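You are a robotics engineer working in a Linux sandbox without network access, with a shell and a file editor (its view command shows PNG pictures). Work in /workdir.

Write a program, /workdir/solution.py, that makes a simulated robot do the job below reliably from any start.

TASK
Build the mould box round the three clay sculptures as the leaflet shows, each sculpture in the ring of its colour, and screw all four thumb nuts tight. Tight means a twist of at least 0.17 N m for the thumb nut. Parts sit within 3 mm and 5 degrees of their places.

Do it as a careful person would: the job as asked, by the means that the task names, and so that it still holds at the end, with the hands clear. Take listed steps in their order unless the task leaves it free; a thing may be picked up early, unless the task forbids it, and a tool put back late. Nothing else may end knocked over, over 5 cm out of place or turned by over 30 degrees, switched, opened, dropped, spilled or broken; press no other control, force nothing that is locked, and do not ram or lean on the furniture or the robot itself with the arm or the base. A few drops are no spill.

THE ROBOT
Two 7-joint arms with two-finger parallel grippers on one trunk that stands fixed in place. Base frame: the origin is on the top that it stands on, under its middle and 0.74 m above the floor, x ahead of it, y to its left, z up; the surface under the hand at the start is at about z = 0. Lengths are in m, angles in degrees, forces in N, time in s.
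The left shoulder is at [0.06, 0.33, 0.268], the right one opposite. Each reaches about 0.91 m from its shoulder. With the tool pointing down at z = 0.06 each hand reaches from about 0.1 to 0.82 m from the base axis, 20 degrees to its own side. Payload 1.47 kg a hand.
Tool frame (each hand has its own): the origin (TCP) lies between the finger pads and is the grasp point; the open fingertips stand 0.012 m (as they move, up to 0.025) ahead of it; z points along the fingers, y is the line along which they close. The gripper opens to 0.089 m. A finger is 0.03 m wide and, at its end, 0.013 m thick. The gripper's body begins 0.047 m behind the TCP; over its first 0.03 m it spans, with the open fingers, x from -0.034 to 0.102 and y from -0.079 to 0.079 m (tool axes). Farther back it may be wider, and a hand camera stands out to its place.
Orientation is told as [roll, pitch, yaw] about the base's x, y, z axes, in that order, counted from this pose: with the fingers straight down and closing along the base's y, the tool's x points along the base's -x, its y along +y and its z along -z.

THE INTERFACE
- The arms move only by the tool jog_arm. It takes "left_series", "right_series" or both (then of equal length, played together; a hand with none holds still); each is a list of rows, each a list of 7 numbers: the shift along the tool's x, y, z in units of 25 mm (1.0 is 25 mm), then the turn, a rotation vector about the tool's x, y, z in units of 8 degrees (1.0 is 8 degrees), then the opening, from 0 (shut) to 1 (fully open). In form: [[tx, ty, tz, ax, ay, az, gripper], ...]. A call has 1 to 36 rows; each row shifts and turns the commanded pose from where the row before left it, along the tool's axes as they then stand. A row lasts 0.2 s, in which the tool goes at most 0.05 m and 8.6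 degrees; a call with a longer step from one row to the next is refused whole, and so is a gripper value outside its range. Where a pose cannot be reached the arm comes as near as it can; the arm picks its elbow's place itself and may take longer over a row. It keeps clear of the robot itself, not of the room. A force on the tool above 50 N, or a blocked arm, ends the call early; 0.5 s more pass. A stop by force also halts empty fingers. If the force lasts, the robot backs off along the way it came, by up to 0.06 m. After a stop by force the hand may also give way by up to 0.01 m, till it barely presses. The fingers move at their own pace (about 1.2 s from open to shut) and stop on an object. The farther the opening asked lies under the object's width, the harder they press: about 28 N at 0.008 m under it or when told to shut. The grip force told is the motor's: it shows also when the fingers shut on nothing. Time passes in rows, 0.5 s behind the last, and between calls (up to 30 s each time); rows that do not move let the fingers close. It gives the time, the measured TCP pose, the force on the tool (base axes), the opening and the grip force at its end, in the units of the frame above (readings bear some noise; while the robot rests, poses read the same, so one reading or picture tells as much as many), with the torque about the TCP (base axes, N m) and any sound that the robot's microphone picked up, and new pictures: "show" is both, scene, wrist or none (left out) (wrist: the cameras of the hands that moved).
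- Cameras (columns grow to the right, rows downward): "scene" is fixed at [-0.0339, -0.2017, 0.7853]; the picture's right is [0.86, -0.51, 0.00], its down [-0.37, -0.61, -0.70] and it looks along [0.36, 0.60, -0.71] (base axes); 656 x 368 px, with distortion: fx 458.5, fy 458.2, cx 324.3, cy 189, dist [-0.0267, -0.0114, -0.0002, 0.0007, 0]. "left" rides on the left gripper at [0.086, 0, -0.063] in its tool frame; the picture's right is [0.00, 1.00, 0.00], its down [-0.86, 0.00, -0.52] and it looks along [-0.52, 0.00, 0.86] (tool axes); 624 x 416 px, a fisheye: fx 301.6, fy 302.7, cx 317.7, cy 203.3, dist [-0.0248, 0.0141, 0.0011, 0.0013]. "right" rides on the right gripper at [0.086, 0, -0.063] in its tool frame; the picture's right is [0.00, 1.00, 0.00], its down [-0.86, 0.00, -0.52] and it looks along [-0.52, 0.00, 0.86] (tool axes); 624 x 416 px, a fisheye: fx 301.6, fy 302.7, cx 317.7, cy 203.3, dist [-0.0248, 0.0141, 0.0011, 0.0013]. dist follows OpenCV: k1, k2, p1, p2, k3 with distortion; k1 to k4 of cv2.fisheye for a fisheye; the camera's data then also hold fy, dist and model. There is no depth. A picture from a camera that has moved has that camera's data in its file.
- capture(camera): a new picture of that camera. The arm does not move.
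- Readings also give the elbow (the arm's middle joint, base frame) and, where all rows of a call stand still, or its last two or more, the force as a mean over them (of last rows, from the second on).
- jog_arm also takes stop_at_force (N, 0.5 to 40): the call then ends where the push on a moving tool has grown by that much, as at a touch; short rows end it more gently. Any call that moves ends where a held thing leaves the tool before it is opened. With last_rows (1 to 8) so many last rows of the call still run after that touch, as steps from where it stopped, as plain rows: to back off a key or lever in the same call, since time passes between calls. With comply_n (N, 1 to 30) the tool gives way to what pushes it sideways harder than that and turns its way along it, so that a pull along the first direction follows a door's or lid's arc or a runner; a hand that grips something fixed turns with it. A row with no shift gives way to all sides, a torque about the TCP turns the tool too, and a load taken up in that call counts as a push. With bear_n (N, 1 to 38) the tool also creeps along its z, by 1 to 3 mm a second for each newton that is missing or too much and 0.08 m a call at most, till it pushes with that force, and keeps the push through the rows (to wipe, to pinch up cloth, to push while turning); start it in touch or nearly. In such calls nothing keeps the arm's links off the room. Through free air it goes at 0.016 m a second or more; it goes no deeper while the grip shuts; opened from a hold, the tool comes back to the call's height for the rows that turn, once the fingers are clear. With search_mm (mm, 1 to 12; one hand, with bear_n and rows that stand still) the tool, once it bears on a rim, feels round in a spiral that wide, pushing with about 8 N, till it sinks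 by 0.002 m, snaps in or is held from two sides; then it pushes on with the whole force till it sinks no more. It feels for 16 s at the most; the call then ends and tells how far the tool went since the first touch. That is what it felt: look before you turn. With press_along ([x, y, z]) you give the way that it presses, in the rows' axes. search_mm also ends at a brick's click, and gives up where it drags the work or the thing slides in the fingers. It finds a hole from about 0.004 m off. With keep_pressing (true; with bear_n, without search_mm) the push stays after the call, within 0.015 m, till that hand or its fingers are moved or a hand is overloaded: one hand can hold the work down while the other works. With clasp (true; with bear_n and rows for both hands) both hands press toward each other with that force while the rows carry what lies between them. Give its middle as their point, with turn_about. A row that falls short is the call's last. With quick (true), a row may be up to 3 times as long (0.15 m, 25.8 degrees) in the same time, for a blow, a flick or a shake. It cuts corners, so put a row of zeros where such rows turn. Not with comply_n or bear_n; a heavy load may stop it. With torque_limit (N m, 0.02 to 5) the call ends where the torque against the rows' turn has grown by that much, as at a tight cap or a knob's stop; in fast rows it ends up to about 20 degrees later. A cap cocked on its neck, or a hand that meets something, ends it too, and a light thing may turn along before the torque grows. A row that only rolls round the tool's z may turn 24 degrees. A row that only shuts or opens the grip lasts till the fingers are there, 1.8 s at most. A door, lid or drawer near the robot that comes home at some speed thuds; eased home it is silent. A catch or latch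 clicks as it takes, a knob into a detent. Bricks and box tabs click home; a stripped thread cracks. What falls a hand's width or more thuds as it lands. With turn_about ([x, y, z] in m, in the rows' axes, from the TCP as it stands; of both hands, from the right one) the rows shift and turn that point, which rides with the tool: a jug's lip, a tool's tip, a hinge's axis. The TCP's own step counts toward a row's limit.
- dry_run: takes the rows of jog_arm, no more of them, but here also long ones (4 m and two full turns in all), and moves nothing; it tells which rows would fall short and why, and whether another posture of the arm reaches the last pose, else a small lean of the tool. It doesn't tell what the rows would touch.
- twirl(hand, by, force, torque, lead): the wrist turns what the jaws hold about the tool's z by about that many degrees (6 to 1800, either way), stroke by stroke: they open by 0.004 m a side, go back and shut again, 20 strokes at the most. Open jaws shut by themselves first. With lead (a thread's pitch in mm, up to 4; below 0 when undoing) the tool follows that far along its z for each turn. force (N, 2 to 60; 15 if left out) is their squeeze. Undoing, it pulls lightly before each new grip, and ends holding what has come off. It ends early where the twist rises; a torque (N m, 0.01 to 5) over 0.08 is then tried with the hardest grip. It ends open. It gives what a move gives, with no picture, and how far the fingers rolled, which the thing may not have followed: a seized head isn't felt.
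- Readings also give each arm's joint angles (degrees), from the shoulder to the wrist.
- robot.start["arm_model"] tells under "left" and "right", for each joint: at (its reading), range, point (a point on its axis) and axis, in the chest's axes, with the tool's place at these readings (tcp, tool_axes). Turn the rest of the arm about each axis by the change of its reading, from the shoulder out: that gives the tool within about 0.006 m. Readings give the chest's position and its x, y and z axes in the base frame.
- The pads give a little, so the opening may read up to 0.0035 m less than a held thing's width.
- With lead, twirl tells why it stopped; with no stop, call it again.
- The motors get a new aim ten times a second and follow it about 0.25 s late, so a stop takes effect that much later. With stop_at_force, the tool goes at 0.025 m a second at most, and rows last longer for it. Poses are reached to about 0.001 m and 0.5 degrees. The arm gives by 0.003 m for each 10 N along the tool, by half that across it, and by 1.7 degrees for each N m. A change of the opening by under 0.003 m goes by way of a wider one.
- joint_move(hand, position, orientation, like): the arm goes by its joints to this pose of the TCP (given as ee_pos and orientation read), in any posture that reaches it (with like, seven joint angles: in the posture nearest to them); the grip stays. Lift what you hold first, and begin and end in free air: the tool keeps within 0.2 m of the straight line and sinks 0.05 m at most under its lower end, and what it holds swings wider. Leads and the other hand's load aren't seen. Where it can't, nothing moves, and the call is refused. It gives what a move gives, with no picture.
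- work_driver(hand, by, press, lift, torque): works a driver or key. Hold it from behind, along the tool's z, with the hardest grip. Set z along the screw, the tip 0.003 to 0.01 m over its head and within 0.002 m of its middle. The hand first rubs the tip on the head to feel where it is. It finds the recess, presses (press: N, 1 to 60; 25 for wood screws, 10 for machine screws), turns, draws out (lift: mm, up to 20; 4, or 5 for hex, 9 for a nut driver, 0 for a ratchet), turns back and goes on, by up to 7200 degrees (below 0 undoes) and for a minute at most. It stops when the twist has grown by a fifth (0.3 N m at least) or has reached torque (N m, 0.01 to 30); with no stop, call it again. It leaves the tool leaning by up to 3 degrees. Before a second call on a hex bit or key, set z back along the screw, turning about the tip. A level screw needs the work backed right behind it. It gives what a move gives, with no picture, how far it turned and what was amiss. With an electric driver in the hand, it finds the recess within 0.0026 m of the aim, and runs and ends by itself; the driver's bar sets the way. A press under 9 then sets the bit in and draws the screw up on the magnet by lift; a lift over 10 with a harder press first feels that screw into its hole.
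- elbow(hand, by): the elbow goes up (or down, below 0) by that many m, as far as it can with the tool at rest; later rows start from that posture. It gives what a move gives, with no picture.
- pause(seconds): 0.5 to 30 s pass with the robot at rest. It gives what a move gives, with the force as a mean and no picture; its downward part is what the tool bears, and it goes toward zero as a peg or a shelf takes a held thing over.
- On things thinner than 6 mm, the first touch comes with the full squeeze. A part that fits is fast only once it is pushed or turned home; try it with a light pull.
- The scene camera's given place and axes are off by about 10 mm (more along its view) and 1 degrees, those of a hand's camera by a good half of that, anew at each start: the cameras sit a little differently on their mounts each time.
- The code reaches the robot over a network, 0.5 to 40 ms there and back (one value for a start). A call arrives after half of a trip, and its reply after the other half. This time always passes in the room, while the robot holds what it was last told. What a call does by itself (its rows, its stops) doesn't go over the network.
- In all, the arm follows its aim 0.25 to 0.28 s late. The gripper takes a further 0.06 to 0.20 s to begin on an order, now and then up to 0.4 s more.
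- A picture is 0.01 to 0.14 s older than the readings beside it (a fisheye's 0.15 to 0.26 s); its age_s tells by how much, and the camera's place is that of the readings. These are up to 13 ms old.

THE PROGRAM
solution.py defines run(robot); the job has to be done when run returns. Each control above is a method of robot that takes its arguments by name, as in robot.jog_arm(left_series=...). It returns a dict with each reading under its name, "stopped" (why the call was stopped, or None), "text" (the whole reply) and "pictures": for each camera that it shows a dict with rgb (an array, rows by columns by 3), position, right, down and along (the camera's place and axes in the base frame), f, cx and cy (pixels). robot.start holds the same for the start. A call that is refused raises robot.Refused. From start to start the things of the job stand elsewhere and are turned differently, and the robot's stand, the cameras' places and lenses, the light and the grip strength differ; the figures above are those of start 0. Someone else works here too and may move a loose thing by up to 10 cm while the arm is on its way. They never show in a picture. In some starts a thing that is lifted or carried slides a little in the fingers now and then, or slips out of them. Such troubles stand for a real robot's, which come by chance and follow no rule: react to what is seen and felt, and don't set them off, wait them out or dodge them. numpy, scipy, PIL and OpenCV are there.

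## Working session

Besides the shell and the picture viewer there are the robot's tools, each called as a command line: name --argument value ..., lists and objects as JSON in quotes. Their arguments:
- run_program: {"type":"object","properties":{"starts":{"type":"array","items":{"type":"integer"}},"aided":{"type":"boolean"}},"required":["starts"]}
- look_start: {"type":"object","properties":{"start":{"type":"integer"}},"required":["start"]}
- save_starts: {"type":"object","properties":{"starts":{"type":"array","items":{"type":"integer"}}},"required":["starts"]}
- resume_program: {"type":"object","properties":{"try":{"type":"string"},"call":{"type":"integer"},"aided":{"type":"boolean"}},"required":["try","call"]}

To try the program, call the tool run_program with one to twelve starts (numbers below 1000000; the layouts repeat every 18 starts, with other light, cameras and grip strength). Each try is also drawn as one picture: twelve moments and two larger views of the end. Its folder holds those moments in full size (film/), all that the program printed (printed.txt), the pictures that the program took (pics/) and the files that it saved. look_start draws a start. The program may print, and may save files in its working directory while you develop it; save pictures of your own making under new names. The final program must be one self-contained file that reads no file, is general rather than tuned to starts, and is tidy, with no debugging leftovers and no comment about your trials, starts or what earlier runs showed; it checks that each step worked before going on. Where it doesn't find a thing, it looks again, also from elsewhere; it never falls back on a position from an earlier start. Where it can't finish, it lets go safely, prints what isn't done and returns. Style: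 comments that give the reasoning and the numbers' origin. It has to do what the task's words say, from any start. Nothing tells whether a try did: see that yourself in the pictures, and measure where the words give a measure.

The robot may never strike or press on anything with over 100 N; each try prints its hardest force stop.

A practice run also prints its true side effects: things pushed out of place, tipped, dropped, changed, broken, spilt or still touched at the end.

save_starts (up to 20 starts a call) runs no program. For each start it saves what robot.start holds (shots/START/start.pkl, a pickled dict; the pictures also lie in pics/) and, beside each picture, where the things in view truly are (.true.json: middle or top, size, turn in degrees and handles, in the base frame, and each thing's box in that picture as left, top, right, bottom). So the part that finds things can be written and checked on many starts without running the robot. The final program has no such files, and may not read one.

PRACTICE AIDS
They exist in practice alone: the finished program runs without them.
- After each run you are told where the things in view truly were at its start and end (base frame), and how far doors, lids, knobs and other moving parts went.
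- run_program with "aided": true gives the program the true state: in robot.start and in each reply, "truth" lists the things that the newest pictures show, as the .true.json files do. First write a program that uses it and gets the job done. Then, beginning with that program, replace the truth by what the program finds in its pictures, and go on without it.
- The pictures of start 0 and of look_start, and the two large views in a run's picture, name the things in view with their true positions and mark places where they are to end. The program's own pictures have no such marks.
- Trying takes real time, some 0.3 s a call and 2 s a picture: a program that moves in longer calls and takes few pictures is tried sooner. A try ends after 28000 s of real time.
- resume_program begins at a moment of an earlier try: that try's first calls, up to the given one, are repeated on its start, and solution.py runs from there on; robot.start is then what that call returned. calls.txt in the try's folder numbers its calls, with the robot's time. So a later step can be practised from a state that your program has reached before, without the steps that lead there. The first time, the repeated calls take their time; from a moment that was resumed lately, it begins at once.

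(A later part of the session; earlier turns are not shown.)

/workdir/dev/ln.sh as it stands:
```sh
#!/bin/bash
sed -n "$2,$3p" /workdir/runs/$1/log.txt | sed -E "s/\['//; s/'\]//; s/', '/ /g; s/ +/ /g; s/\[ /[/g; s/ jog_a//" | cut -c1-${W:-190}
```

```bash
cd /workdir/dev; ls ../runs/016_start3; for r in 3 6 13; do echo == $r; grep -E "^(SETBACK|HUNT|stroke)|INSERTED .* False|twirl|search" ../runs/016_start$r/log.txt -n | sed -E 's/ +/ /g; s/\[ /[/g; s/hand=left by=1080 force=20 torque=0.25 lead=0.8//; s/the left tool went since the first touch//' | cut -c1-230; done
```

```text
calls.txt
film
film.png
log.txt
looks.pkl
pics
printed.txt
solution.py
== 3
50:INSERTED acorn False [0.2 -1. 9.2]
64:INSERTED acorn False [0.1 0.4 8.4]
122:INSERTED pumpkin False [1.4 -0.3 9.4]
211: #154 250s jog_a L3 bear_n=6 search=4 p[236.5 497.8 107.1] o[-0.2 0.4 -87.3] F[0. -0. 0.1] T-0.02 w22.1 {'': [-0.0001, -0.0011, -0.0801]}
248: #182 295s jog_a L3 bear_n=6 search=4 p[339.8 502.5 96.2] o[0.1 -0.1 -177.5] F[0.3 -0.3 -0.5] T0.02 w22.1 
373:SETBACK the short wall is not seen to sit as it should
384:HUNT True ['0.19/67', '0.17/65', '0.25/88', '0.20/108'] short wall [295.2 338.7 49.3] yaw 99.5 tilt 90.7 | err [-0.8 -4.3 -4.7] yaw -177.0 tilt 0
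425: #311 502s jog_a L3 bear_n=6 search=4 p[280.9 499.3 96.2] o[-0.4 0. -175.8] F[0.3 -0.2 2.2] T0.0 w4.9 STOP row 3 : it sank and bears again, or is held from two sides {'': [-0.0071, -0.0014, -0.0001]}
592:stroke ends [-30.0, -330.0]
607: #447 745s twirl  p[345.1 347.6 127.3] o[-0.3 0.7 73.4] F[-0.1 -0.1 0.1] T0.0 w35.6 {'fingers rolled': 1080.0, 'strokes': 7}
608: #448 780s twirl  p[344.7 348. 127.4] o[0.1 1. 143.5] F[0. 0. -0.1] T-0.01 w35.6 STOP the twist at the wrist rose to the torque asked for {'fingers rolled': 272.0, 'strokes': 5}
632:SETBACK stopped in row 7 (left hand): the held thing left the tool; the commanded pose is now the measured one
645:HUNT True ['0.50/120', '0.84/73', '0.53/120', '0.89/72'] thumb nut [351.6 229.7 15. ] yaw -0.6 tilt 0.0
662:HUNT True ['0.51/450', '0.83/290', '0.55/449', '0.86/288'] thumb nut [351.8 230.1 15. ] yaw -4.2 tilt 0.0
691:INSERTED thumb nut False [-0.5 0.1 5.8]
709:INSERTED thumb nut False [0.3 -0.5 7. ]
748:stroke ends [-30.0, -330.0]
779: #580 993s twirl  p[334.5 503. 127.6] o[-0.2 0. 119.3] F[0. -0. 0.] T-0.01 w36.0 STOP the twist at the wrist rose to the torque asked for {'fingers rolled': 10.0, 'strokes': 2}
815:INSERTED thumb nut False [-0.2 0.6 6.3]
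833:INSERTED thumb nut False [-0.1 0.3 5.6]
867:stroke ends [-30.0, -330.0]
898: #676 1148s twirl  p[230.8 495. 127.7] o[0. -0.1 91.7] F[0. 0.1 0.2] T-0.01 w35.5 STOP the twist at the wrist rose to the torque asked for {'fingers rolled': 1.0, 'strokes': 2}
934:INSERTED thumb nut False [-0.6 -0.4 5.5]
969:stroke ends [-30.0, -330.0]
1004: #764 1300s twirl  p[241.9 339.6 128.1] o[-0.1 -0.1 -57.9] F[0.1 0. 0.1] T0.01 w36.6 STOP the twist at the wrist rose to the torque asked for {'fingers rolled': 10.0, 'strokes': 2}
1075:INSERTED depth pin False [-0.4 0.4 17.6]
== 6
129:INSERTED cottage False [0.9 0.6 8.3]
186: #136 226s jog_a L3 bear_n=6 search=4 p[241.1 497.3 95.7] o[-0.5 0.8 -94.5] F[0.4 0. -0.5] T0.0 w22.0 
297: #216 340s jog_a L3 bear_n=6 search=4 p[230.6 341.9 126.9] o[0.1 -8.1 175. ] F[0.1 -0.1 0.4] T-0.02 w21.9 {'': [0.0003, 0.0011, -0.08]}
519:INSERTED thumb nut False [0.4 0.2 5.9]
555:stroke ends [-30.0, -330.0]
586: #434 661s twirl  p[331. 332.2 127.7] o[0. -0.2 100.2] F[0.2 -0.1 0. ] T0.02 w36.7 STOP the twist at the wrist rose to the torque asked for {'fingers rolled': 1.0, 'strokes': 2}
642:stroke ends [-30.0, -330.0]
673: #508 794s twirl  p[343.8 488.8 127.1] o[0.1 0.1 109.1] F[0.2 0. 0. ] T0.0 w35.6 STOP the twist at the wrist rose to the torque asked for {'fingers rolled': 10.0, 'strokes': 2}
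726:stroke ends [-30.0, -330.0]
757: #580 923s twirl  p[239.4 497.7 127.5] o[0. -0.2 119.9] F[-0.2 0. 0. ] T0.0 w36.8 STOP the twist at the wrist rose to the torque asked for {'fingers rolled': 21.0, 'strokes': 2}
779:SETBACK stopped in row 1 (left hand): the held thing left the tool; the commanded pose is now the measured one
792:HUNT True ['0.55/120', '0.87/74', '0.63/117', '0.89/74'] thumb nut [348.2 277.3 15. ] yaw -0.2 tilt 0.0 | err [0.2 0.3 0. ] yaw -86.0 tilt 0
807:HUNT True ['0.52/439', '0.91/290', '0.54/445', '0.88/291'] thumb nut [348.5 277.5 15. ] yaw -2.2 tilt 0.0 | err [0.5 0.5 0. ] yaw -86.0 tilt 0
836:INSERTED thumb nut False [0.3 -0.1 5.9]
877:stroke ends [-30.0, -330.0]
908: #700 1123s twirl  p[225.4 341.8 127.2] o[-0.1 -0.3 76.6] F[0.2 0.1 0.2] T0.01 w36.7 STOP the twist at the wrist rose to the torque asked for {'fingers rolled': 1.0, 'strokes': 2}
983:INSERTED depth pin False [0.1 0.2 18.9]
995:INSERTED depth pin False [0.8 -0.2 18.7]
1007: #772 1216s jog_a L3 bear_n=6 search=4 p[313.1 465.6 131.5] o[1.2 2.2 -154.6] F[-0.6 -0.7 3.8] T-0.01 w15.7 STOP row 3 : it sank and bears again, or is held from two sides {'': [-0.0031, -0.0003, -0.0196]}
== 13
387: #282 429s jog_a L3 bear_n=6 search=4 p[340. 123.8 100.2] o[0.7 -23.5 175.4] F[-0.5 -0.3 2. ] T0.01 w4.8 {'': [0.0, 0.0005, -0.0718]}
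562:stroke ends [-30.0, -330.0]
589: #436 684s twirl  p[374.7 -35.3 127.5] o[0.2 -0.4 145. ] F[0.1 0. 0. ] T0.01 w36.8 STOP the twist at the wrist rose to the torque asked for {'fingers rolled': 483.0, 'strokes': 5}
623:INSERTED thumb nut False [-0.8 0.7 5.8]
637:INSERTED thumb nut False [1. 0.2 7.2]
651: #482 741s jog_a L3 bear_n=6 search=4 p[385.6 121.3 134.2] o[0.2 -0.2 145.1] F[-2. 1.1 3.6] T-0.01 w24.5 STOP row 3 : it sank and bears again, or is held from two sides {'': [-0.0014, 0.0006, -0.0063]}
666:stroke ends [-30.0, -330.0]
697: #527 839s twirl  p[389.5 121.2 127.7] o[0.2 -0.4 43.2] F[-0.1 0. -0. ] T-0.02 w37.4 STOP the twist at the wrist rose to the torque asked for {'fingers rolled': 22.0, 'strokes': 2}
751:stroke ends [-30.0, -330.0]
782: #600 974s twirl  p[272.1 -26.4 127.6] o[0. 0.1 25. ] F[0.1 0.1 0.1] T-0.02 w37.9 STOP the twist at the wrist rose to the torque asked for {'fingers rolled': 10.0, 'strokes': 2}
818:INSERTED thumb nut False [-0.2 -0.5 6.7]
836:INSERTED thumb nut False [-0.5 0.1 6.1]
854: #651 1036s jog_a L3 bear_n=6 search=4 p[284. 129.8 134.6] o[0.5 -0.7 145. ] F[-0.8 0. 4.5] T0.02 w25.0 STOP row 3 : it sank and bears again, or is held from two sides {'': [-0.0026, 0.0005, -0.0072]}
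875:stroke ends [-30.0, -330.0]
906: #699 1136s twirl  p[285.1 129.4 129.5] o[0.2 -0.3 52.3] F[-0.1 -0.1 0. ] T0.01 w36.0 STOP the twist at the wrist rose to the torque asked for {'fingers rolled': 1.0, 'strokes': 2}
979:INSERTED depth pin False [0.2 0.4 18.8]
997:INSERTED depth pin False [-0.3 0. 18. ]
1018: #778 1240s jog_a L3 bear_n=6 search=4 p[343.9 85.6 133.1] o[-0.1 42. -153.3] F[-1.3 0.4 5.4] T0.02 w16.3 STOP row 3 : it sank and bears again, or is held from two sides {'': [-0.0015, -0.0023, -0.0053]}
1028:SETBACK the depth pin is not seen to sit as it should
1039:HUNT True ['0.71/81', '0.51/83', '0.71/81', '0.53/89'] depth pin [361.9 96.4 109.9] yaw -60.5 tilt 88.0 | err [-0.1 0.4 -0.1] yaw -61.0 tilt 90
1054:HUNT True ['0.80/402', '0.53/426', '0.79/402', '0.50/426'] depth pin [362. 96.4 109.9] yaw -61.8 tilt 89.6 | err [-0. 0.4 -0.1] yaw -61.0 tilt 90
1074:SETBACK stopped in row 18 (left hand): the arm was blocked (hand on something outside); the commanded pose is now the measured one
1119:HUNT True ['0.77/412', '0.50/424', '0.76/410', '0.50/423'] depth pin [361. 96.7 110.3] yaw -61.8 tilt 91.6 | err [0. -0.3 0.3] yaw -61.0 tilt 90
```

View /workdir/runs/016_start3/film.png

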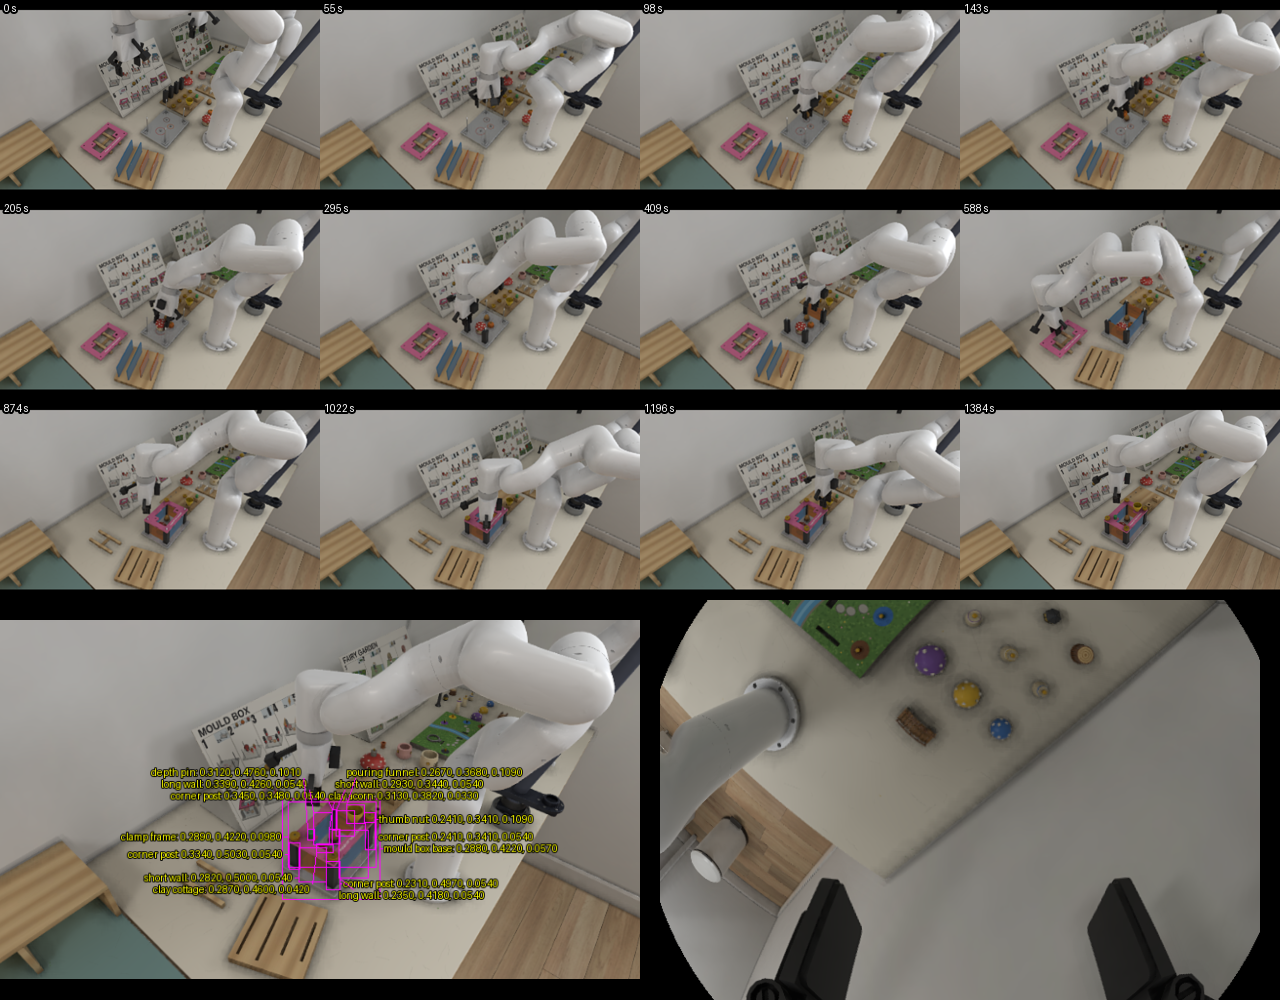

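```bash
cd /workdir/dev; ./ln.sh 016_start1 64 125 | cut -c1-160| grep -v "miss\|capture"; echo; ./ln.sh 016_start3 366 430 | cut -c1-150 | grep -v "capture\|miss"
```

```text
 #52 113s L3 stop_a=7.0 p[109.1 204.4 36.2] o[-0.1 -15.2 108.7] F[0.3 0.1 -0.6] T0.0 w49.3 
 #53 114s L3 stop_a=7.0 p[109.3 203.5 31.4] o[-0.1 -15.2 108.8] F[0. 0.5 -0.3] T0.0 w49.3 
 #54 115s L1 p[109.2 203.5 31.5] o[-0.1 -15.2 108.7] F[0. -0.1 0.3] T-0.01 w33.5 
 #55 117s L2 stop_a=14.0 p[109.6 204.4 51.6] o[-0.1 -15.2 108.7] F[-0.9 -0.4 0. ] T-0.02 w33.5 
 #57 118s L17 p[167.4 163.2 184. ] o[0.3 -14.9 116.1] F[0.2 0. -0.7] T-0.01 w0.0 STOP row 7 : the held thing left the tool 
SETBACK stopped in row 7 (left hand): the held thing left the tool; the commanded pose is now the measured one
 #58 120s L1 p[167.4 163.2 183.5] o[0.3 -14.9 115.6] F[0.1 0. 0. ] T-0.01 w50.0 
 #59 121s L3 p[166.8 164. 203.2] o[0.3 -14.9 115.6] F[-0.7 -0.1 -0.3] T-0.01 w50.0 
 #61 124s L9 p[341.5 47.7 275.5] o[0. -0.2 134.9] F[0.4 -0.3 0.3] T0.0 w88.8 
 #64 126s L12 p[455.6 364.5 278.9] o[0.1 -0.1 -175.3] F[-0.3 0.2 -0. ] T-0.04 w88.8 
 #67 130s L12 p[289. 653.6 278.8] o[-0.1 0.1 -125.2] F[-0.4 0.1 -0.4] T0.0 w88.8 
refit True 0.87/791 base [346.7 432.7 57. ] yaw -99.9 tilt 0.0 | err [0.7 -0.3 0. ] yaw -100.0 tilt 0
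refit True 0.78/1079 tray [343.9 197.2 15. ] yaw -90.2 tilt 0.0
refit True 0.72/456 rack [233.1 695.6 8.5] yaw -99.9 tilt 0.0
refit True 0.83/814 trestle [456.4 670.3 7. ] yaw -78.4 tilt 0.0
refit True 0.81/163 cottage [192.9 289.4 27.5] yaw 3.0 tilt 0.0 | err [0.9 -0.6 -0.5] yaw -89.0 tilt 0
HUNT True 1.00/73 1.00/72 1.00/71 1.00/71 pumpkin [89.2 212.1 16. ] yaw -79.5 tilt 82.8 | err [0.2 0.1 -0. ] yaw -72.0 tilt 90
 #70 142s L35 p[112.4 208. 155.9] o[0.1 0.3 -14.5] F[-0.1 0.3 -0.1] T-0.04 w88.8 
 #72 dry left hand would fall short: row 3 (row 3: the arm would meet the robot's body; short by 0.023 m and 7.0 degrees; no clear posture reaches the last pose
 #73 dry left hand would fall short: row 5 (row 5: the arm would meet the robot's body; short by 0.022 m and 6.0 degrees; no clear posture reaches the last pose
 #75 150s L33 p[77.6 197.9 155.9] o[-0.1 -0.1 -134.4] F[0. 0.1 -0.1] T0.0 w88.8 
refit True 0.87/981 base [346.6 432.9 57. ] yaw -99.9 tilt 0.0 | err [0.6 -0.1 0. ] yaw -100.0 tilt 0
refit True 0.82/1537 tray [343.8 197.3 15. ] yaw -90.3 tilt 0.0
refit True 0.72/456 rack [233.1 695.6 8.5] yaw -99.9 tilt 0.0
refit True 0.70/942 trestle [456.4 670.4 7. ] yaw -78.4 tilt 0.0
refit True 0.88/190 pumpkin [89.4 212. 16. ] yaw -79.4 tilt 82.8 | err [0.4 0. -0. ] yaw -72.0 tilt 90
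refit True 0.77/249 cottage [192.7 289.7 27.5] yaw 3.0 tilt 0.0 | err [0.7 -0.3 -0.5] yaw -89.0 tilt 0
confirm False 0.00/94 off [0. 0. 0.] pumpkin [324.1 420.5 30.7] yaw -99.9 tilt 0.0 | err [235.1 208.5 14.7] yaw -72.0 tilt 90
HUNT True 0.96/190 0.97/185 0.97/190 0.95/187 pumpkin [89.5 211.6 16. ] yaw -71.5 tilt 90.1 | err [0.5 -0.4 0. ] yaw -72.0 tilt 90
SETBACK no way was found to grip the pumpkin
 #78 165s L12 p[341.6 71.4 275.5] o[-0.3 -0.1 -144.9] F[0.3 0.1 -0.2] T-0.04 w88.8 
 #81 168s L12 p[440.6 378.5 275.9] o[-0.1 0.1 -95.1] F[-0. 0.5 0. ] T0.0 w88.8 
 #84 172s L12 p[270.5 652.7 275.8] o[0. 0.2 -45. ] F[-0.5 0.2 0.1] T0.01 w88.8 
refit True 0.92/710 base [346.5 432.6 57. ] yaw -99.9 tilt 0.0 | err [0.5 -0.4 0. ] yaw -100.0 tilt 0
refit True 0.76/825 tray [343.6 197.3 15. ] yaw -90.2 tilt 0.0
refit True 0.89/288 rack [232.4 695.6 8.5] yaw -99.8 tilt 0.0
refit True 0.84/352 trestle [456.2 670.4 7. ] yaw -78.4 tilt 0.0
refit True 0.97/78 pumpkin [89.6 211.7 16. ] yaw -71.5 tilt 90.1 | err [0.6 -0.3 0. ] yaw -72.0 tilt 90
refit True 0.80/178 cottage [192.7 289.2 27.5] yaw 3.0 tilt 0.0 | err [0.7 -0.8 -0.5] yaw -89.0 tilt 0
 #87 178s L21 p[79.8 200. 156.4] o[-0.1 0.2 -133.9] F[-0.1 0.9 -0.3] T-0.04 w88.8 
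 #89 dry left hand would fall short: row 3 (row 3: the arm would meet the robot's body; short by 0.027 m and 8.0 degrees; no clear posture reaches the last pose
 #90 dry left hand would fall short: row 5 (row 5: the arm would meet the robot's body; short by 0.021 m and 6.0 degrees; no clear posture reaches the last pose
 #92 185s L33 p[114.2 207. 155.5] o[0. 0.1 -14.3] F[-0. 0.2 -0.2] T-0.01 w88.8 
refit True 0.89/921 base [346.4 432.8 57. ] yaw -99.9 tilt 0.0 | err [0.4 -0.2 0. ] yaw -100.0 tilt 0
refit True 0.79/1292 tray [343.6 197.4 15. ] yaw -90.2 tilt 0.0
refit True 0.89/288 rack [232.4 695.6 8.5] yaw -99.8 tilt 0.0
refit True 0.72/480 trestle [456.2 670.5 7. ] yaw -78.3 tilt 0.0
refit True 0.98/194 pumpkin [89.7 211.7 16. ] yaw -71.6 tilt 90.1 | err [0.7 -0.3 0. ] yaw -72.0 tilt 90
refit True 0.75/265 cottage [192.5 289.5 27.5] yaw 3.0 tilt 0.0 | err [0.5 -0.5 -0.5] yaw -89.0 tilt 0

 #266 411s L3 p[295.8 344. 152.4] o[0. 0.3 -177.5] F[0.4 0.5 0. ] T-0.03 w20.9 
 #268 413s L4 p[295.6 344. 152.7] o[0. 0.2 -177.4] F[-0. 0. -0.3] T-0.02 w20.9 
 #271 414s L5 p[291. 412.7 153.8] o[0. 0.2 -177.5] F[-0.2 0.4 -0.1] T0.01 w20.9 
refit True 0.81/1783 base [291.5 422. 57. ] yaw -87.2 tilt 0.0 | err [-0.5 0. 0. ] yaw -87.0 tilt 0
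confirm False 0.67/184 off [0.2 -2.6 0.1] short wall [295.4 344.1 54. ] yaw -177.2 tilt 0.0 | err [-0.6 1.1 0. ] yaw -177.0 tilt 0
SETBACK the short wall is not seen to sit as it should
 #274 418s L11 p[288.4 655.1 277.3] o[0.1 0.1 -124.8] F[-0.2 0.6 0.2] T0.01 w89.0 
 #277 420s L12 p[451.7 364.7 277.4] o[0. 0.1 -174.7] F[0.4 -0.1 0.2] T0.02 w89.0 
 #280 424s L12 p[339.7 47. 277.7] o[-0.2 0. 135.1] F[-0.2 -0.2 0.1] T-0.01 w89.0 
refit True 0.86/1292 base [291.4 421.9 57. ] yaw -87.2 tilt 0.0 | err [-0.6 -0.1 0. ] yaw -87.0 tilt 0
refit True 0.81/427 tray [347.7 191. 15. ] yaw -89.8 tilt 0.0
refit True 0.85/414 rack [234.3 667. 8.5] yaw -68.9 tilt 0.0
refit True 0.83/824 trestle [455.6 671.1 7. ] yaw -83.8 tilt 0.0
HUNT True 0.19/67 0.17/65 0.25/88 0.20/108 short wall [295.2 338.7 49.3] yaw 99.5 tilt 90.7 | err [-0.8 -4.3 -4.7] yaw -177.0 tilt 0
 #283 447s L13 p[304.3 354. 158.6] o[-0.2 -0.1 62.2] F[-0.1 0.4 -0.4] T0.02 w89.0 
 #286 450s L14 p[278.9 350.9 156.7] o[0.2 -0.2 142.1] F[-0.2 0. 0.2] T-0.03 w89.0 
 #289 454s L14 p[280. 325.3 157.2] o[-0.1 -0.1 -137.9] F[0.1 -0.3 0. ] T-0.04 w89.0 
 #292 457s L14 p[304. 322.4 157.3] o[-0.1 -0.2 -57.8] F[-0.2 0. 0.2] T0.04 w89.0 
refit True 0.85/3825 base [291.5 422. 57. ] yaw -87.2 tilt 0.0 | err [-0.5 0. 0. ] yaw -87.0 tilt 0
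refit True 0.77/1224 tray [347.6 190.9 15. ] yaw -90.1 tilt 0.0
refit True 0.88/549 rack [234. 667. 8.5] yaw -68.9 tilt 0.0
refit True 0.85/1390 trestle [455.6 671. 7. ] yaw -83.8 tilt 0.0
refit False 0.38/526 short wall [294.6 339.5 49.3] yaw 100.4 tilt 90.7 | err [-1.4 -3.5 -4.7] yaw -177.0 tilt 0
confirm False 0.00/129 off [0. 0. 0.] short wall [287.7 500. 54. ] yaw 2.8 tilt 0.0 | err [-8.3 157. 0. ] yaw -177.0 tilt 0
confirm True 0.60/454 off [0.5 -0.2 -0.5] short wall [295.3 344.1 54. ] yaw 2.8 tilt 0.0 | err [-0.7 1.1 0. ] yaw -177.0 tilt 0
DONE short wall 457s cpu 78
PLAN short wall cost 1.3 goal [364. 65. 88. -134. 0. 0. 0.] [284. 37. 97. -214. 0. 0. 0.]
 #295 464s L14 p[212.9 659.8 118.3] o[-0.1 0.2 -68.9] F[0. 0.1 -0.3] T-0.01 w21.1 
refit True 0.90/120 short wall [214.4 659.2 45. ] yaw -68.8 tilt 0.0 | err [-0.6 0.2 0. ] yaw -69.0 tilt 0
 #297 466s L5 stop_a=7.0 p[212.5 658.5 96.7] o[-0.1 0.2 -68.9] F[0.5 0.8 -0.7] T0.01 w21.1 
 #298 467s L3 stop_a=7.0 p[215.8 659.5 94.2] o[-0.1 0.2 -68.9] F[0.1 0.6 -0.2] T0.01 w21.1 
 #299 468s L3 stop_a=7.0 p[214. 659.6 90.7] o[-0.1 0.2 -68.8] F[0.4 -0.5 0.3] T-0.02 w21.1 
 #300 469s L3 stop_a=7.0 p[214.7 658.7 87.4] o[-0.1 0.2 -68.8] F[1. -0.7 -0.3] T0.0 w21.1 
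 #301 470s L1 p[214.8 658.7 87.4] o[-0.1 0.2 -68.9] F[0. -0.1 0.1] T0.02 w4.9 
 #302 472s L2 stop_a=14.0 p[213.8 658.8 106.5] o[-0.1 0.2 -68.8] F[-0.3 -0.5 -0.4] T-0.03 w4.9 
 #304 476s L20 p[283.6 570.6 231.8] o[0.3 0.3 -177.1] F[0.1 -0.3 -0.4] T0.01 w4.9 
 #307 478s L5 p[287.9 498.3 232.8] o[0. 0.3 -177.1] F[-0. -0.8 -0.6] T0.0 w4.9 
refit True 0.87/1342 base [291.9 422.2 57. ] yaw -87.2 tilt 0.0 | err [-0.1 0.2 0. ] yaw -87.0 tilt 0
held 0.75/107 0.73/103 0.75/103 0.77/104 0.75/103 moved [-0.3 -0.3 0. ] [0. -0. -0.2] short wall [288.3 498.6 190.4] yaw -176.9 tilt 0.1 | err [0.3 0.
 #309 482s L7 stop_a=7.0 p[287.9 499.7 188.7] o[0. 0.3 -177.1] F[0.5 0.7 0.7] T0.0 w4.9 
 #310 485s L16 stop_a=4 p[287.9 500.6 173.7] o[0.1 0.3 -177.1] F[0.8 0.6 0.4] T-0.02 w4.9 STOP row 14 : force 
 #311 502s L3 bear_n=6 search=4 p[280.9 499.3 96.2] o[-0.4 0. -175.8] F[0.3 -0.2 2.2] T0.0 w4.9 STOP row 3 : it sank and bears again, or is held from 
INSERTED short wall True [-7. -0.2 -0.2]
 #312 504s L1 p[280.9 499.2 96.1] o[-0.4 0. -175.8] F[0. 0.1 0.5] T-0.01 w21.1 
 #313 505s L3 p[280.4 498.9 154.8] o[-0.5 0.1 -175.8] F[-0.2 0.2 0.3] T0.0 w21.1 
 #315 506s L4 p[279.7 499.7 154.8] o[-0.4 0. -175.8] F[0.1 0.1 0.1] T-0.06 w21.1 
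```

```bash
cd /workdir/dev; f(){ ./ln.sh $1 $2 $3 | grep -v "capture" | sed -E 's/ o\[[^]]*\]//; s/ T-?[0-9.]+ w[0-9.]+//; s/stop_a=/s/; s/the left tool went since the first touch//; s/(([0-9.]+\/[0-9]+) )([0-9.]+\/[0-9]+ ){3}/\1/' | cut -c1-165; }; f 016_start13 604 665; echo;  f 016_start13 958 1028
```

```text
 miss [-0.8 -0.8 -0. ] [0.1 0.3 -0. ]
 #449 700s L3 s7.0 p[380.8 -170.3 40.8] F[0. -0.8 0. ] 
 miss [0.8 1.4 -0.1] [0.1 0.3 -0. ]
 #450 701s L3 s7.0 p[380.2 -171.8 37.6] F[0.2 0. 1.3] 
 miss [0.2 -0.1 -0.3] [0.1 0.3 -0. ]
 #451 702s L2 s7.0 p[379.4 -171. 35.4] F[0. 0.2 0.4] 
 miss [-0.6 0.7 0.5] [0.1 0.3 -0. ]
 #452 703s L1 p[379.4 -171. 35.4] F[-0.2 0.1 -0. ] 
 #453 704s L2 s14.0 p[379.5 -171.6 54.9] F[0.2 0.1 -0.6] 
 miss [-0.5 0.1 -0. ] [0.1 0.3 -0. ]
 #455 708s L12 p[347. 61.3 179.1] F[0. 0.4 -0.1] 
 #458 709s L5 p[385.9 120.6 179.1] F[-0.1 0.3 -0.4] 
refit True 0.78/1614 base [329.7 45.3 57. ] yaw -94.8 tilt 0.0 | err [0.7 -0.7 -0. ] yaw -94.0 tilt 0
held 0.86/64 0.88/64 moved [0.4 0.1 0.3] [-0. -0. 0.] thumb nut [386.8 119.9 158.4] yaw -79.6 tilt 0.3
 #460 712s L5 s7.0 p[387.2 119.4 153.4] F[-0.3 -0.3 -0.4] 
 miss [0.1 -0.1 -0.3] [0.3 0.2 0.2]
 #461 716s L15 s4 p[386.3 120.1 140. ] F[-0.3 -0.1 0. ] STOP row 14 : force 
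INSERTED thumb nut False [-0.8 0.7 5.8]
 #462 717s L1 s14.0 p[386.8 119.8 146.3] F[0.6 0.6 0.1] 
 miss [0.5 -0.3 -0.4] [0. 0. 0.]
 #464 718s L6 p[347.5 61.7 179.7] F[-0.1 -0.3 -0.1] 
 #467 720s L5 p[387.5 119. 179. ] F[0. 0.2 -0.6] 
refit True 0.78/1606 base [329.4 45.5 57. ] yaw -94.8 tilt 0.0 | err [0.4 -0.5 -0. ] yaw -94.0 tilt 0
held 0.87/62 0.91/64 moved [0.2 0.1 0. ] [-0. -0. 0.] thumb nut [388.7 118. 158.3] yaw -79.9 tilt 0.3
 #469 723s L5 s7.0 p[386.6 118.9 153.6] F[-0.4 0.2 -0.6] 
 miss [-0. -1. -0.1] [-0.2 -0.2 -0.1]
 #470 724s L3 s7.0 p[386.8 120. 150.3] F[0.2 0.5 -1. ] 
 miss [0.2 0.1 -0.4] [-0.2 -0.2 -0.1]
 #471 727s L13 s4 p[387.6 120.1 141.4] F[0.2 -0.6 -0.1] STOP row 10 : force 
INSERTED thumb nut False [1. 0.2 7.2]
 #472 728s L1 s14.0 p[387.5 119.9 146.5] F[0.6 -0.4 -0.8] 
 miss [-0.1 -0.2 -0.2] [0. 0. 0.]
 #474 729s L6 p[347.5 62.5 179.1] F[-0.4 -0.3 -0.4] 
 #477 731s L5 p[387.5 120.1 179.3] F[0.3 0.2 -0.6] 
refit True 0.78/1604 base [329.4 45.5 57. ] yaw -94.8 tilt 0.0 | err [0.4 -0.5 -0. ] yaw -94.0 tilt 0
held 0.89/62 0.90/63 moved [-0.2 0.1 -0.3] [-0. -0. 0.] thumb nut [388.4 119.1 158.9] yaw -79.8 tilt 0.1
 #479 734s L5 s7.0 p[386. 119.6 154. ] F[0.9 0.6 -0.5] 
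 miss [-0.8 -0.2 0.6] [-0.1 0.1 -0. ]
 #480 735s L3 s7.0 p[386.6 119.6 151.2] F[0.4 -0.2 -0.2] 
 miss [-0.2 -0.2 0.8] [-0.1 0.1 -0. ]
 #481 738s L14 s4 p[387.2 120.5 141. ] F[-1.1 0.4 1.3] STOP row 12 : force 
 #482 741s L3 bear_n=6 search=4 p[385.6 121.3 134.2] F[-2. 1.1 3.6] STOP row 3 : it sank and bears again, or is held from two sides {'the left tool went since 
INSERTED thumb nut True [-1.2 1.4 0.3]
 #483 742s L1 p[385.6 121.3 134.2] F[0.2 -0.1 -0.1] 
 #484 743s L3 p[386.4 122.1 160.7] F[-0.7 -1.2 0.3] 
 #486 745s L4 p[386.4 122. 160.6] F[-0.2 0. 0.1] 
 #489 746s L5 p[347.1 63.6 160.1] F[-0.4 -0.2 -0.3] 
refit True 0.77/1659 base [329.7 45.6 57. ] yaw -94.7 tilt 0.0 | err [0.7 -0.4 -0. ] yaw -94.0 tilt 0
confirm True 0.54/154 off [-1. 0.8 0.5] thumb nut [387.9 119.1 113.5] yaw -79.7 tilt 0.0
 #492 749s L3 p[388.6 118.7 151.3] F[-0.1 -0.6 0.2] 
 #493 750s L4 s7.0 p[388.1 119.1 141.3] F[-0.1 0.3 -0.2] 
 miss [0.2 0. 0.9] [0.3 -0.1 0.1]
 #494 751s L2 s7.0 p[387.7 119.4 130.9] F[0. -0.8 -0.2] 
 miss [-0.2 0.3 -0.5] [0.3 -0.1 0.1]

DONE funnel 1176s cpu 93
PLAN depth pin cost 3.0 goal [618. -67. 62. -181. 0. 0. 0.] [380. -38. 132. -117. 0. 0. 0.]
 #738 1179s L13 p[305.3 -237.6 120.2] F[0.2 0.1 -0.4] 
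refit True 1.00/43 depth pin [305.3 -236.7 31. ] yaw -97.4 tilt 0.0 | err [-0.7 0.3 0.1] yaw -97.0 tilt 0
 #740 1182s L7 s7.0 p[305.6 -236.4 71.5] F[-0.8 0.6 0.2] 
 miss [0.3 0.3 0.5] [-0.1 -0.2 -0. ]
 #741 1184s L5 s7.0 p[304.4 -236.6 61.7] F[0.2 0.5 0. ] 
 miss [-0.9 0.1 -0.3] [-0.1 -0.2 -0. ]
 #742 1185s L1 p[304.4 -236.6 61.6] F[0.2 -0.2 0. ] 
 #743 1187s L2 s14.0 p[304.2 -236.4 81.3] F[0. 0.1 0. ] 
 miss [-1.1 0.3 -0.7] [-0.1 -0.2 -0. ]
 #745 1191s L19 p[328.3 159.2 221.5] F[-0.5 0.3 -0.3] 
 #748 1193s L5 p[357.5 95.2 219.8] F[0.2 -0.4 -0. ] 
refit True 0.93/627 clamp frame [329.6 46.7 98. ] yaw -95.3 tilt 0.0 | err [-0.4 -0.3 -0. ] yaw -95.0 tilt 0
held 0.61/56 0.71/55 moved [-1.5 -0. -0.1] [0. -2.6 0. ] depth pin [357.3 95.1 189.3] yaw -5.5 tilt 2.8 | err [-0.7 0.1 0.3] yaw -5.0 tilt 0
 #750 1197s L8 s7.0 p[359.2 95.4 162.4] F[-0.1 -1.3 -0.4] 
 miss [-0. -0.2 -1.1] [0. 0. -0.2]
 #751 1200s L15 s4 p[359.4 96. 150.3] F[-1.3 0. 0.9] STOP row 14 : force 
INSERTED depth pin False [0.2 0.4 18.8]
 #752 1201s L1 s14.0 p[359.3 96.3 156.9] F[-0.1 -0.4 0.2] 
 miss [-0.1 0.3 0.4] [0. -0.1 0. ]
 #754 1203s L7 p[329.2 158.4 220.2] F[-0.3 0.6 0. ] 
 #757 1205s L5 p[359.5 95.2 220.2] F[0.3 -0.3 -0.3] 
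refit True 0.92/617 clamp frame [329.7 47. 98. ] yaw -95.3 tilt 0.0 | err [-0.3 -0. -0. ] yaw -95.0 tilt 0
held 0.73/55 0.73/55 moved [-0. -0. 0.] [0. -0. 0.] depth pin [360.6 95.6 189.7] yaw -5.3 tilt 0.2 | err [-0.4 -0.4 -0.3] yaw -5.0 tilt 3
 #759 1209s L8 s7.0 p[358.6 95.8 163.3] F[-0.3 -0.2 0.4] 
 miss [-0.7 -0. -0.2] [-0.1 0.1 -0. ]
 #760 1210s L3 s7.0 p[359.8 96.1 160.4] F[0. -0.2 0. ] 
 miss [0.5 0.3 -0.1] [-0.1 0.1 -0. ]
 #761 1211s L3 s7.0 p[360.1 95.9 157.1] F[0.7 -0.9 -0.4] 
 miss [0.8 0.1 -0.4] [-0.1 0.1 -0. ]
 #762 1213s L3 s7.0 p[358.6 96.8 155. ] F[0.5 -0.1 -0.6] 
 miss [-0.7 1. 0.5] [-0.1 0.1 -0. ]
 #763 1215s L9 s4 p[359. 95.9 149.5] F[-0.7 -0.4 -0.5] STOP row 7 : force 
INSERTED depth pin False [-0.3 0. 18. ]
 #764 1215s L1 s14.0 p[359.2 94.7 157.1] F[0.2 0.5 0.1] 
 miss [0.2 -1.2 0.6] [0. -0.1 -0.1]
 #766 1218s L7 p[329. 157.1 222.4] F[-0.5 0.3 0.2] 
 #769 1219s L5 p[359.4 95.2 222.2] F[-0.1 -0.4 -0. ] 
refit True 0.93/615 clamp frame [329.5 46.8 98. ] yaw -95.3 tilt 0.0 | err [-0.5 -0.2 -0. ] yaw -95.0 tilt 0
held 0.71/56 0.71/56 moved [-21. 0.1 2.6] [-0. -37.3 -0. ] depth pin [352. 91.7 184.2] yaw -11.5 tilt 37.4 | err [-9. -4.3 -7.8] yaw -5.0 tilt 3
 #771 1224s L12 s7.0 p[344. 87.7 168.6] F[-0.1 -0.2 -0.7] 
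 miss [-1.1 -1.6 0.4] [0.1 -0.2 0.1]
 #772 1225s L3 s7.0 p[345.6 89.8 165.1] F[-0.6 -0.7 0. ] 
 miss [0.5 0.5 -0.1] [0.2 -0.3 0.1]
 #773 1226s L3 s7.0 p[344.9 88.6 163.1] F[0.2 0. 0. ] 
 miss [-0.2 -0.7 0.9] [0.1 -0.2 0.1]
 #774 1227s L3 s7.0 p[344.7 90. 157.6] F[-0.1 -0.1 -1.1] 
 miss [-0.4 0.7 -1.6] [0.1 -0.2 0.1]
 #775 1229s L7 s4 p[345.5 89.3 152.7] F[0.2 0.6 -0.4] 
 miss [0.4 -0. 1.5] [0.1 -0.2 0.1]
 #776 1231s L4 s7.0 p[345.4 88.6 140.3] F[-0.7 0.9 -0.4] STOP row 3 : force 
 #777 1232s L3 s7.0 p[345.6 88.3 138.8] F[0.1 -0.1 0.4] STOP row 2 : force 
 #778 1240s L3 bear_n=6 search=4 p[343.9 85.6 133.1] F[-1.3 0.4 5.4] STOP row 3 : it sank and bears again, or is held from two sides {'the left tool went since
INSERTED depth pin True [-0.7 -2.8 -2.5]
 #779 1241s L1 p[343.9 85.7 133. ] F[-0.3 0.1 0.3] 
 #780 1242s L3 p[343.8 85.9 181.2] F[0. 0. 0.] 
 #782 1244s L4 p[343.7 85.9 180.8] F[-0.1 0.2 0. ] 
 #785 1245s L5 p[312.6 147.7 180.9] F[-0.3 0.5 -0.1] 
refit True 0.83/363 clamp frame [330.1 46.6 98. ] yaw -95.3 tilt 0.0 | err [0.1 -0.4 -0. ] yaw -95.0 tilt 0
confirm False 0.41/61 off [-5.9 -3.7 -1.2] depth pin [360.9 95.9 101. ] yaw -5.3 tilt 0.0 | err [-1.1 -0.1 -9. ] yaw -61.0 tilt 90
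SETBACK the depth pin is not seen to sit as it should
```

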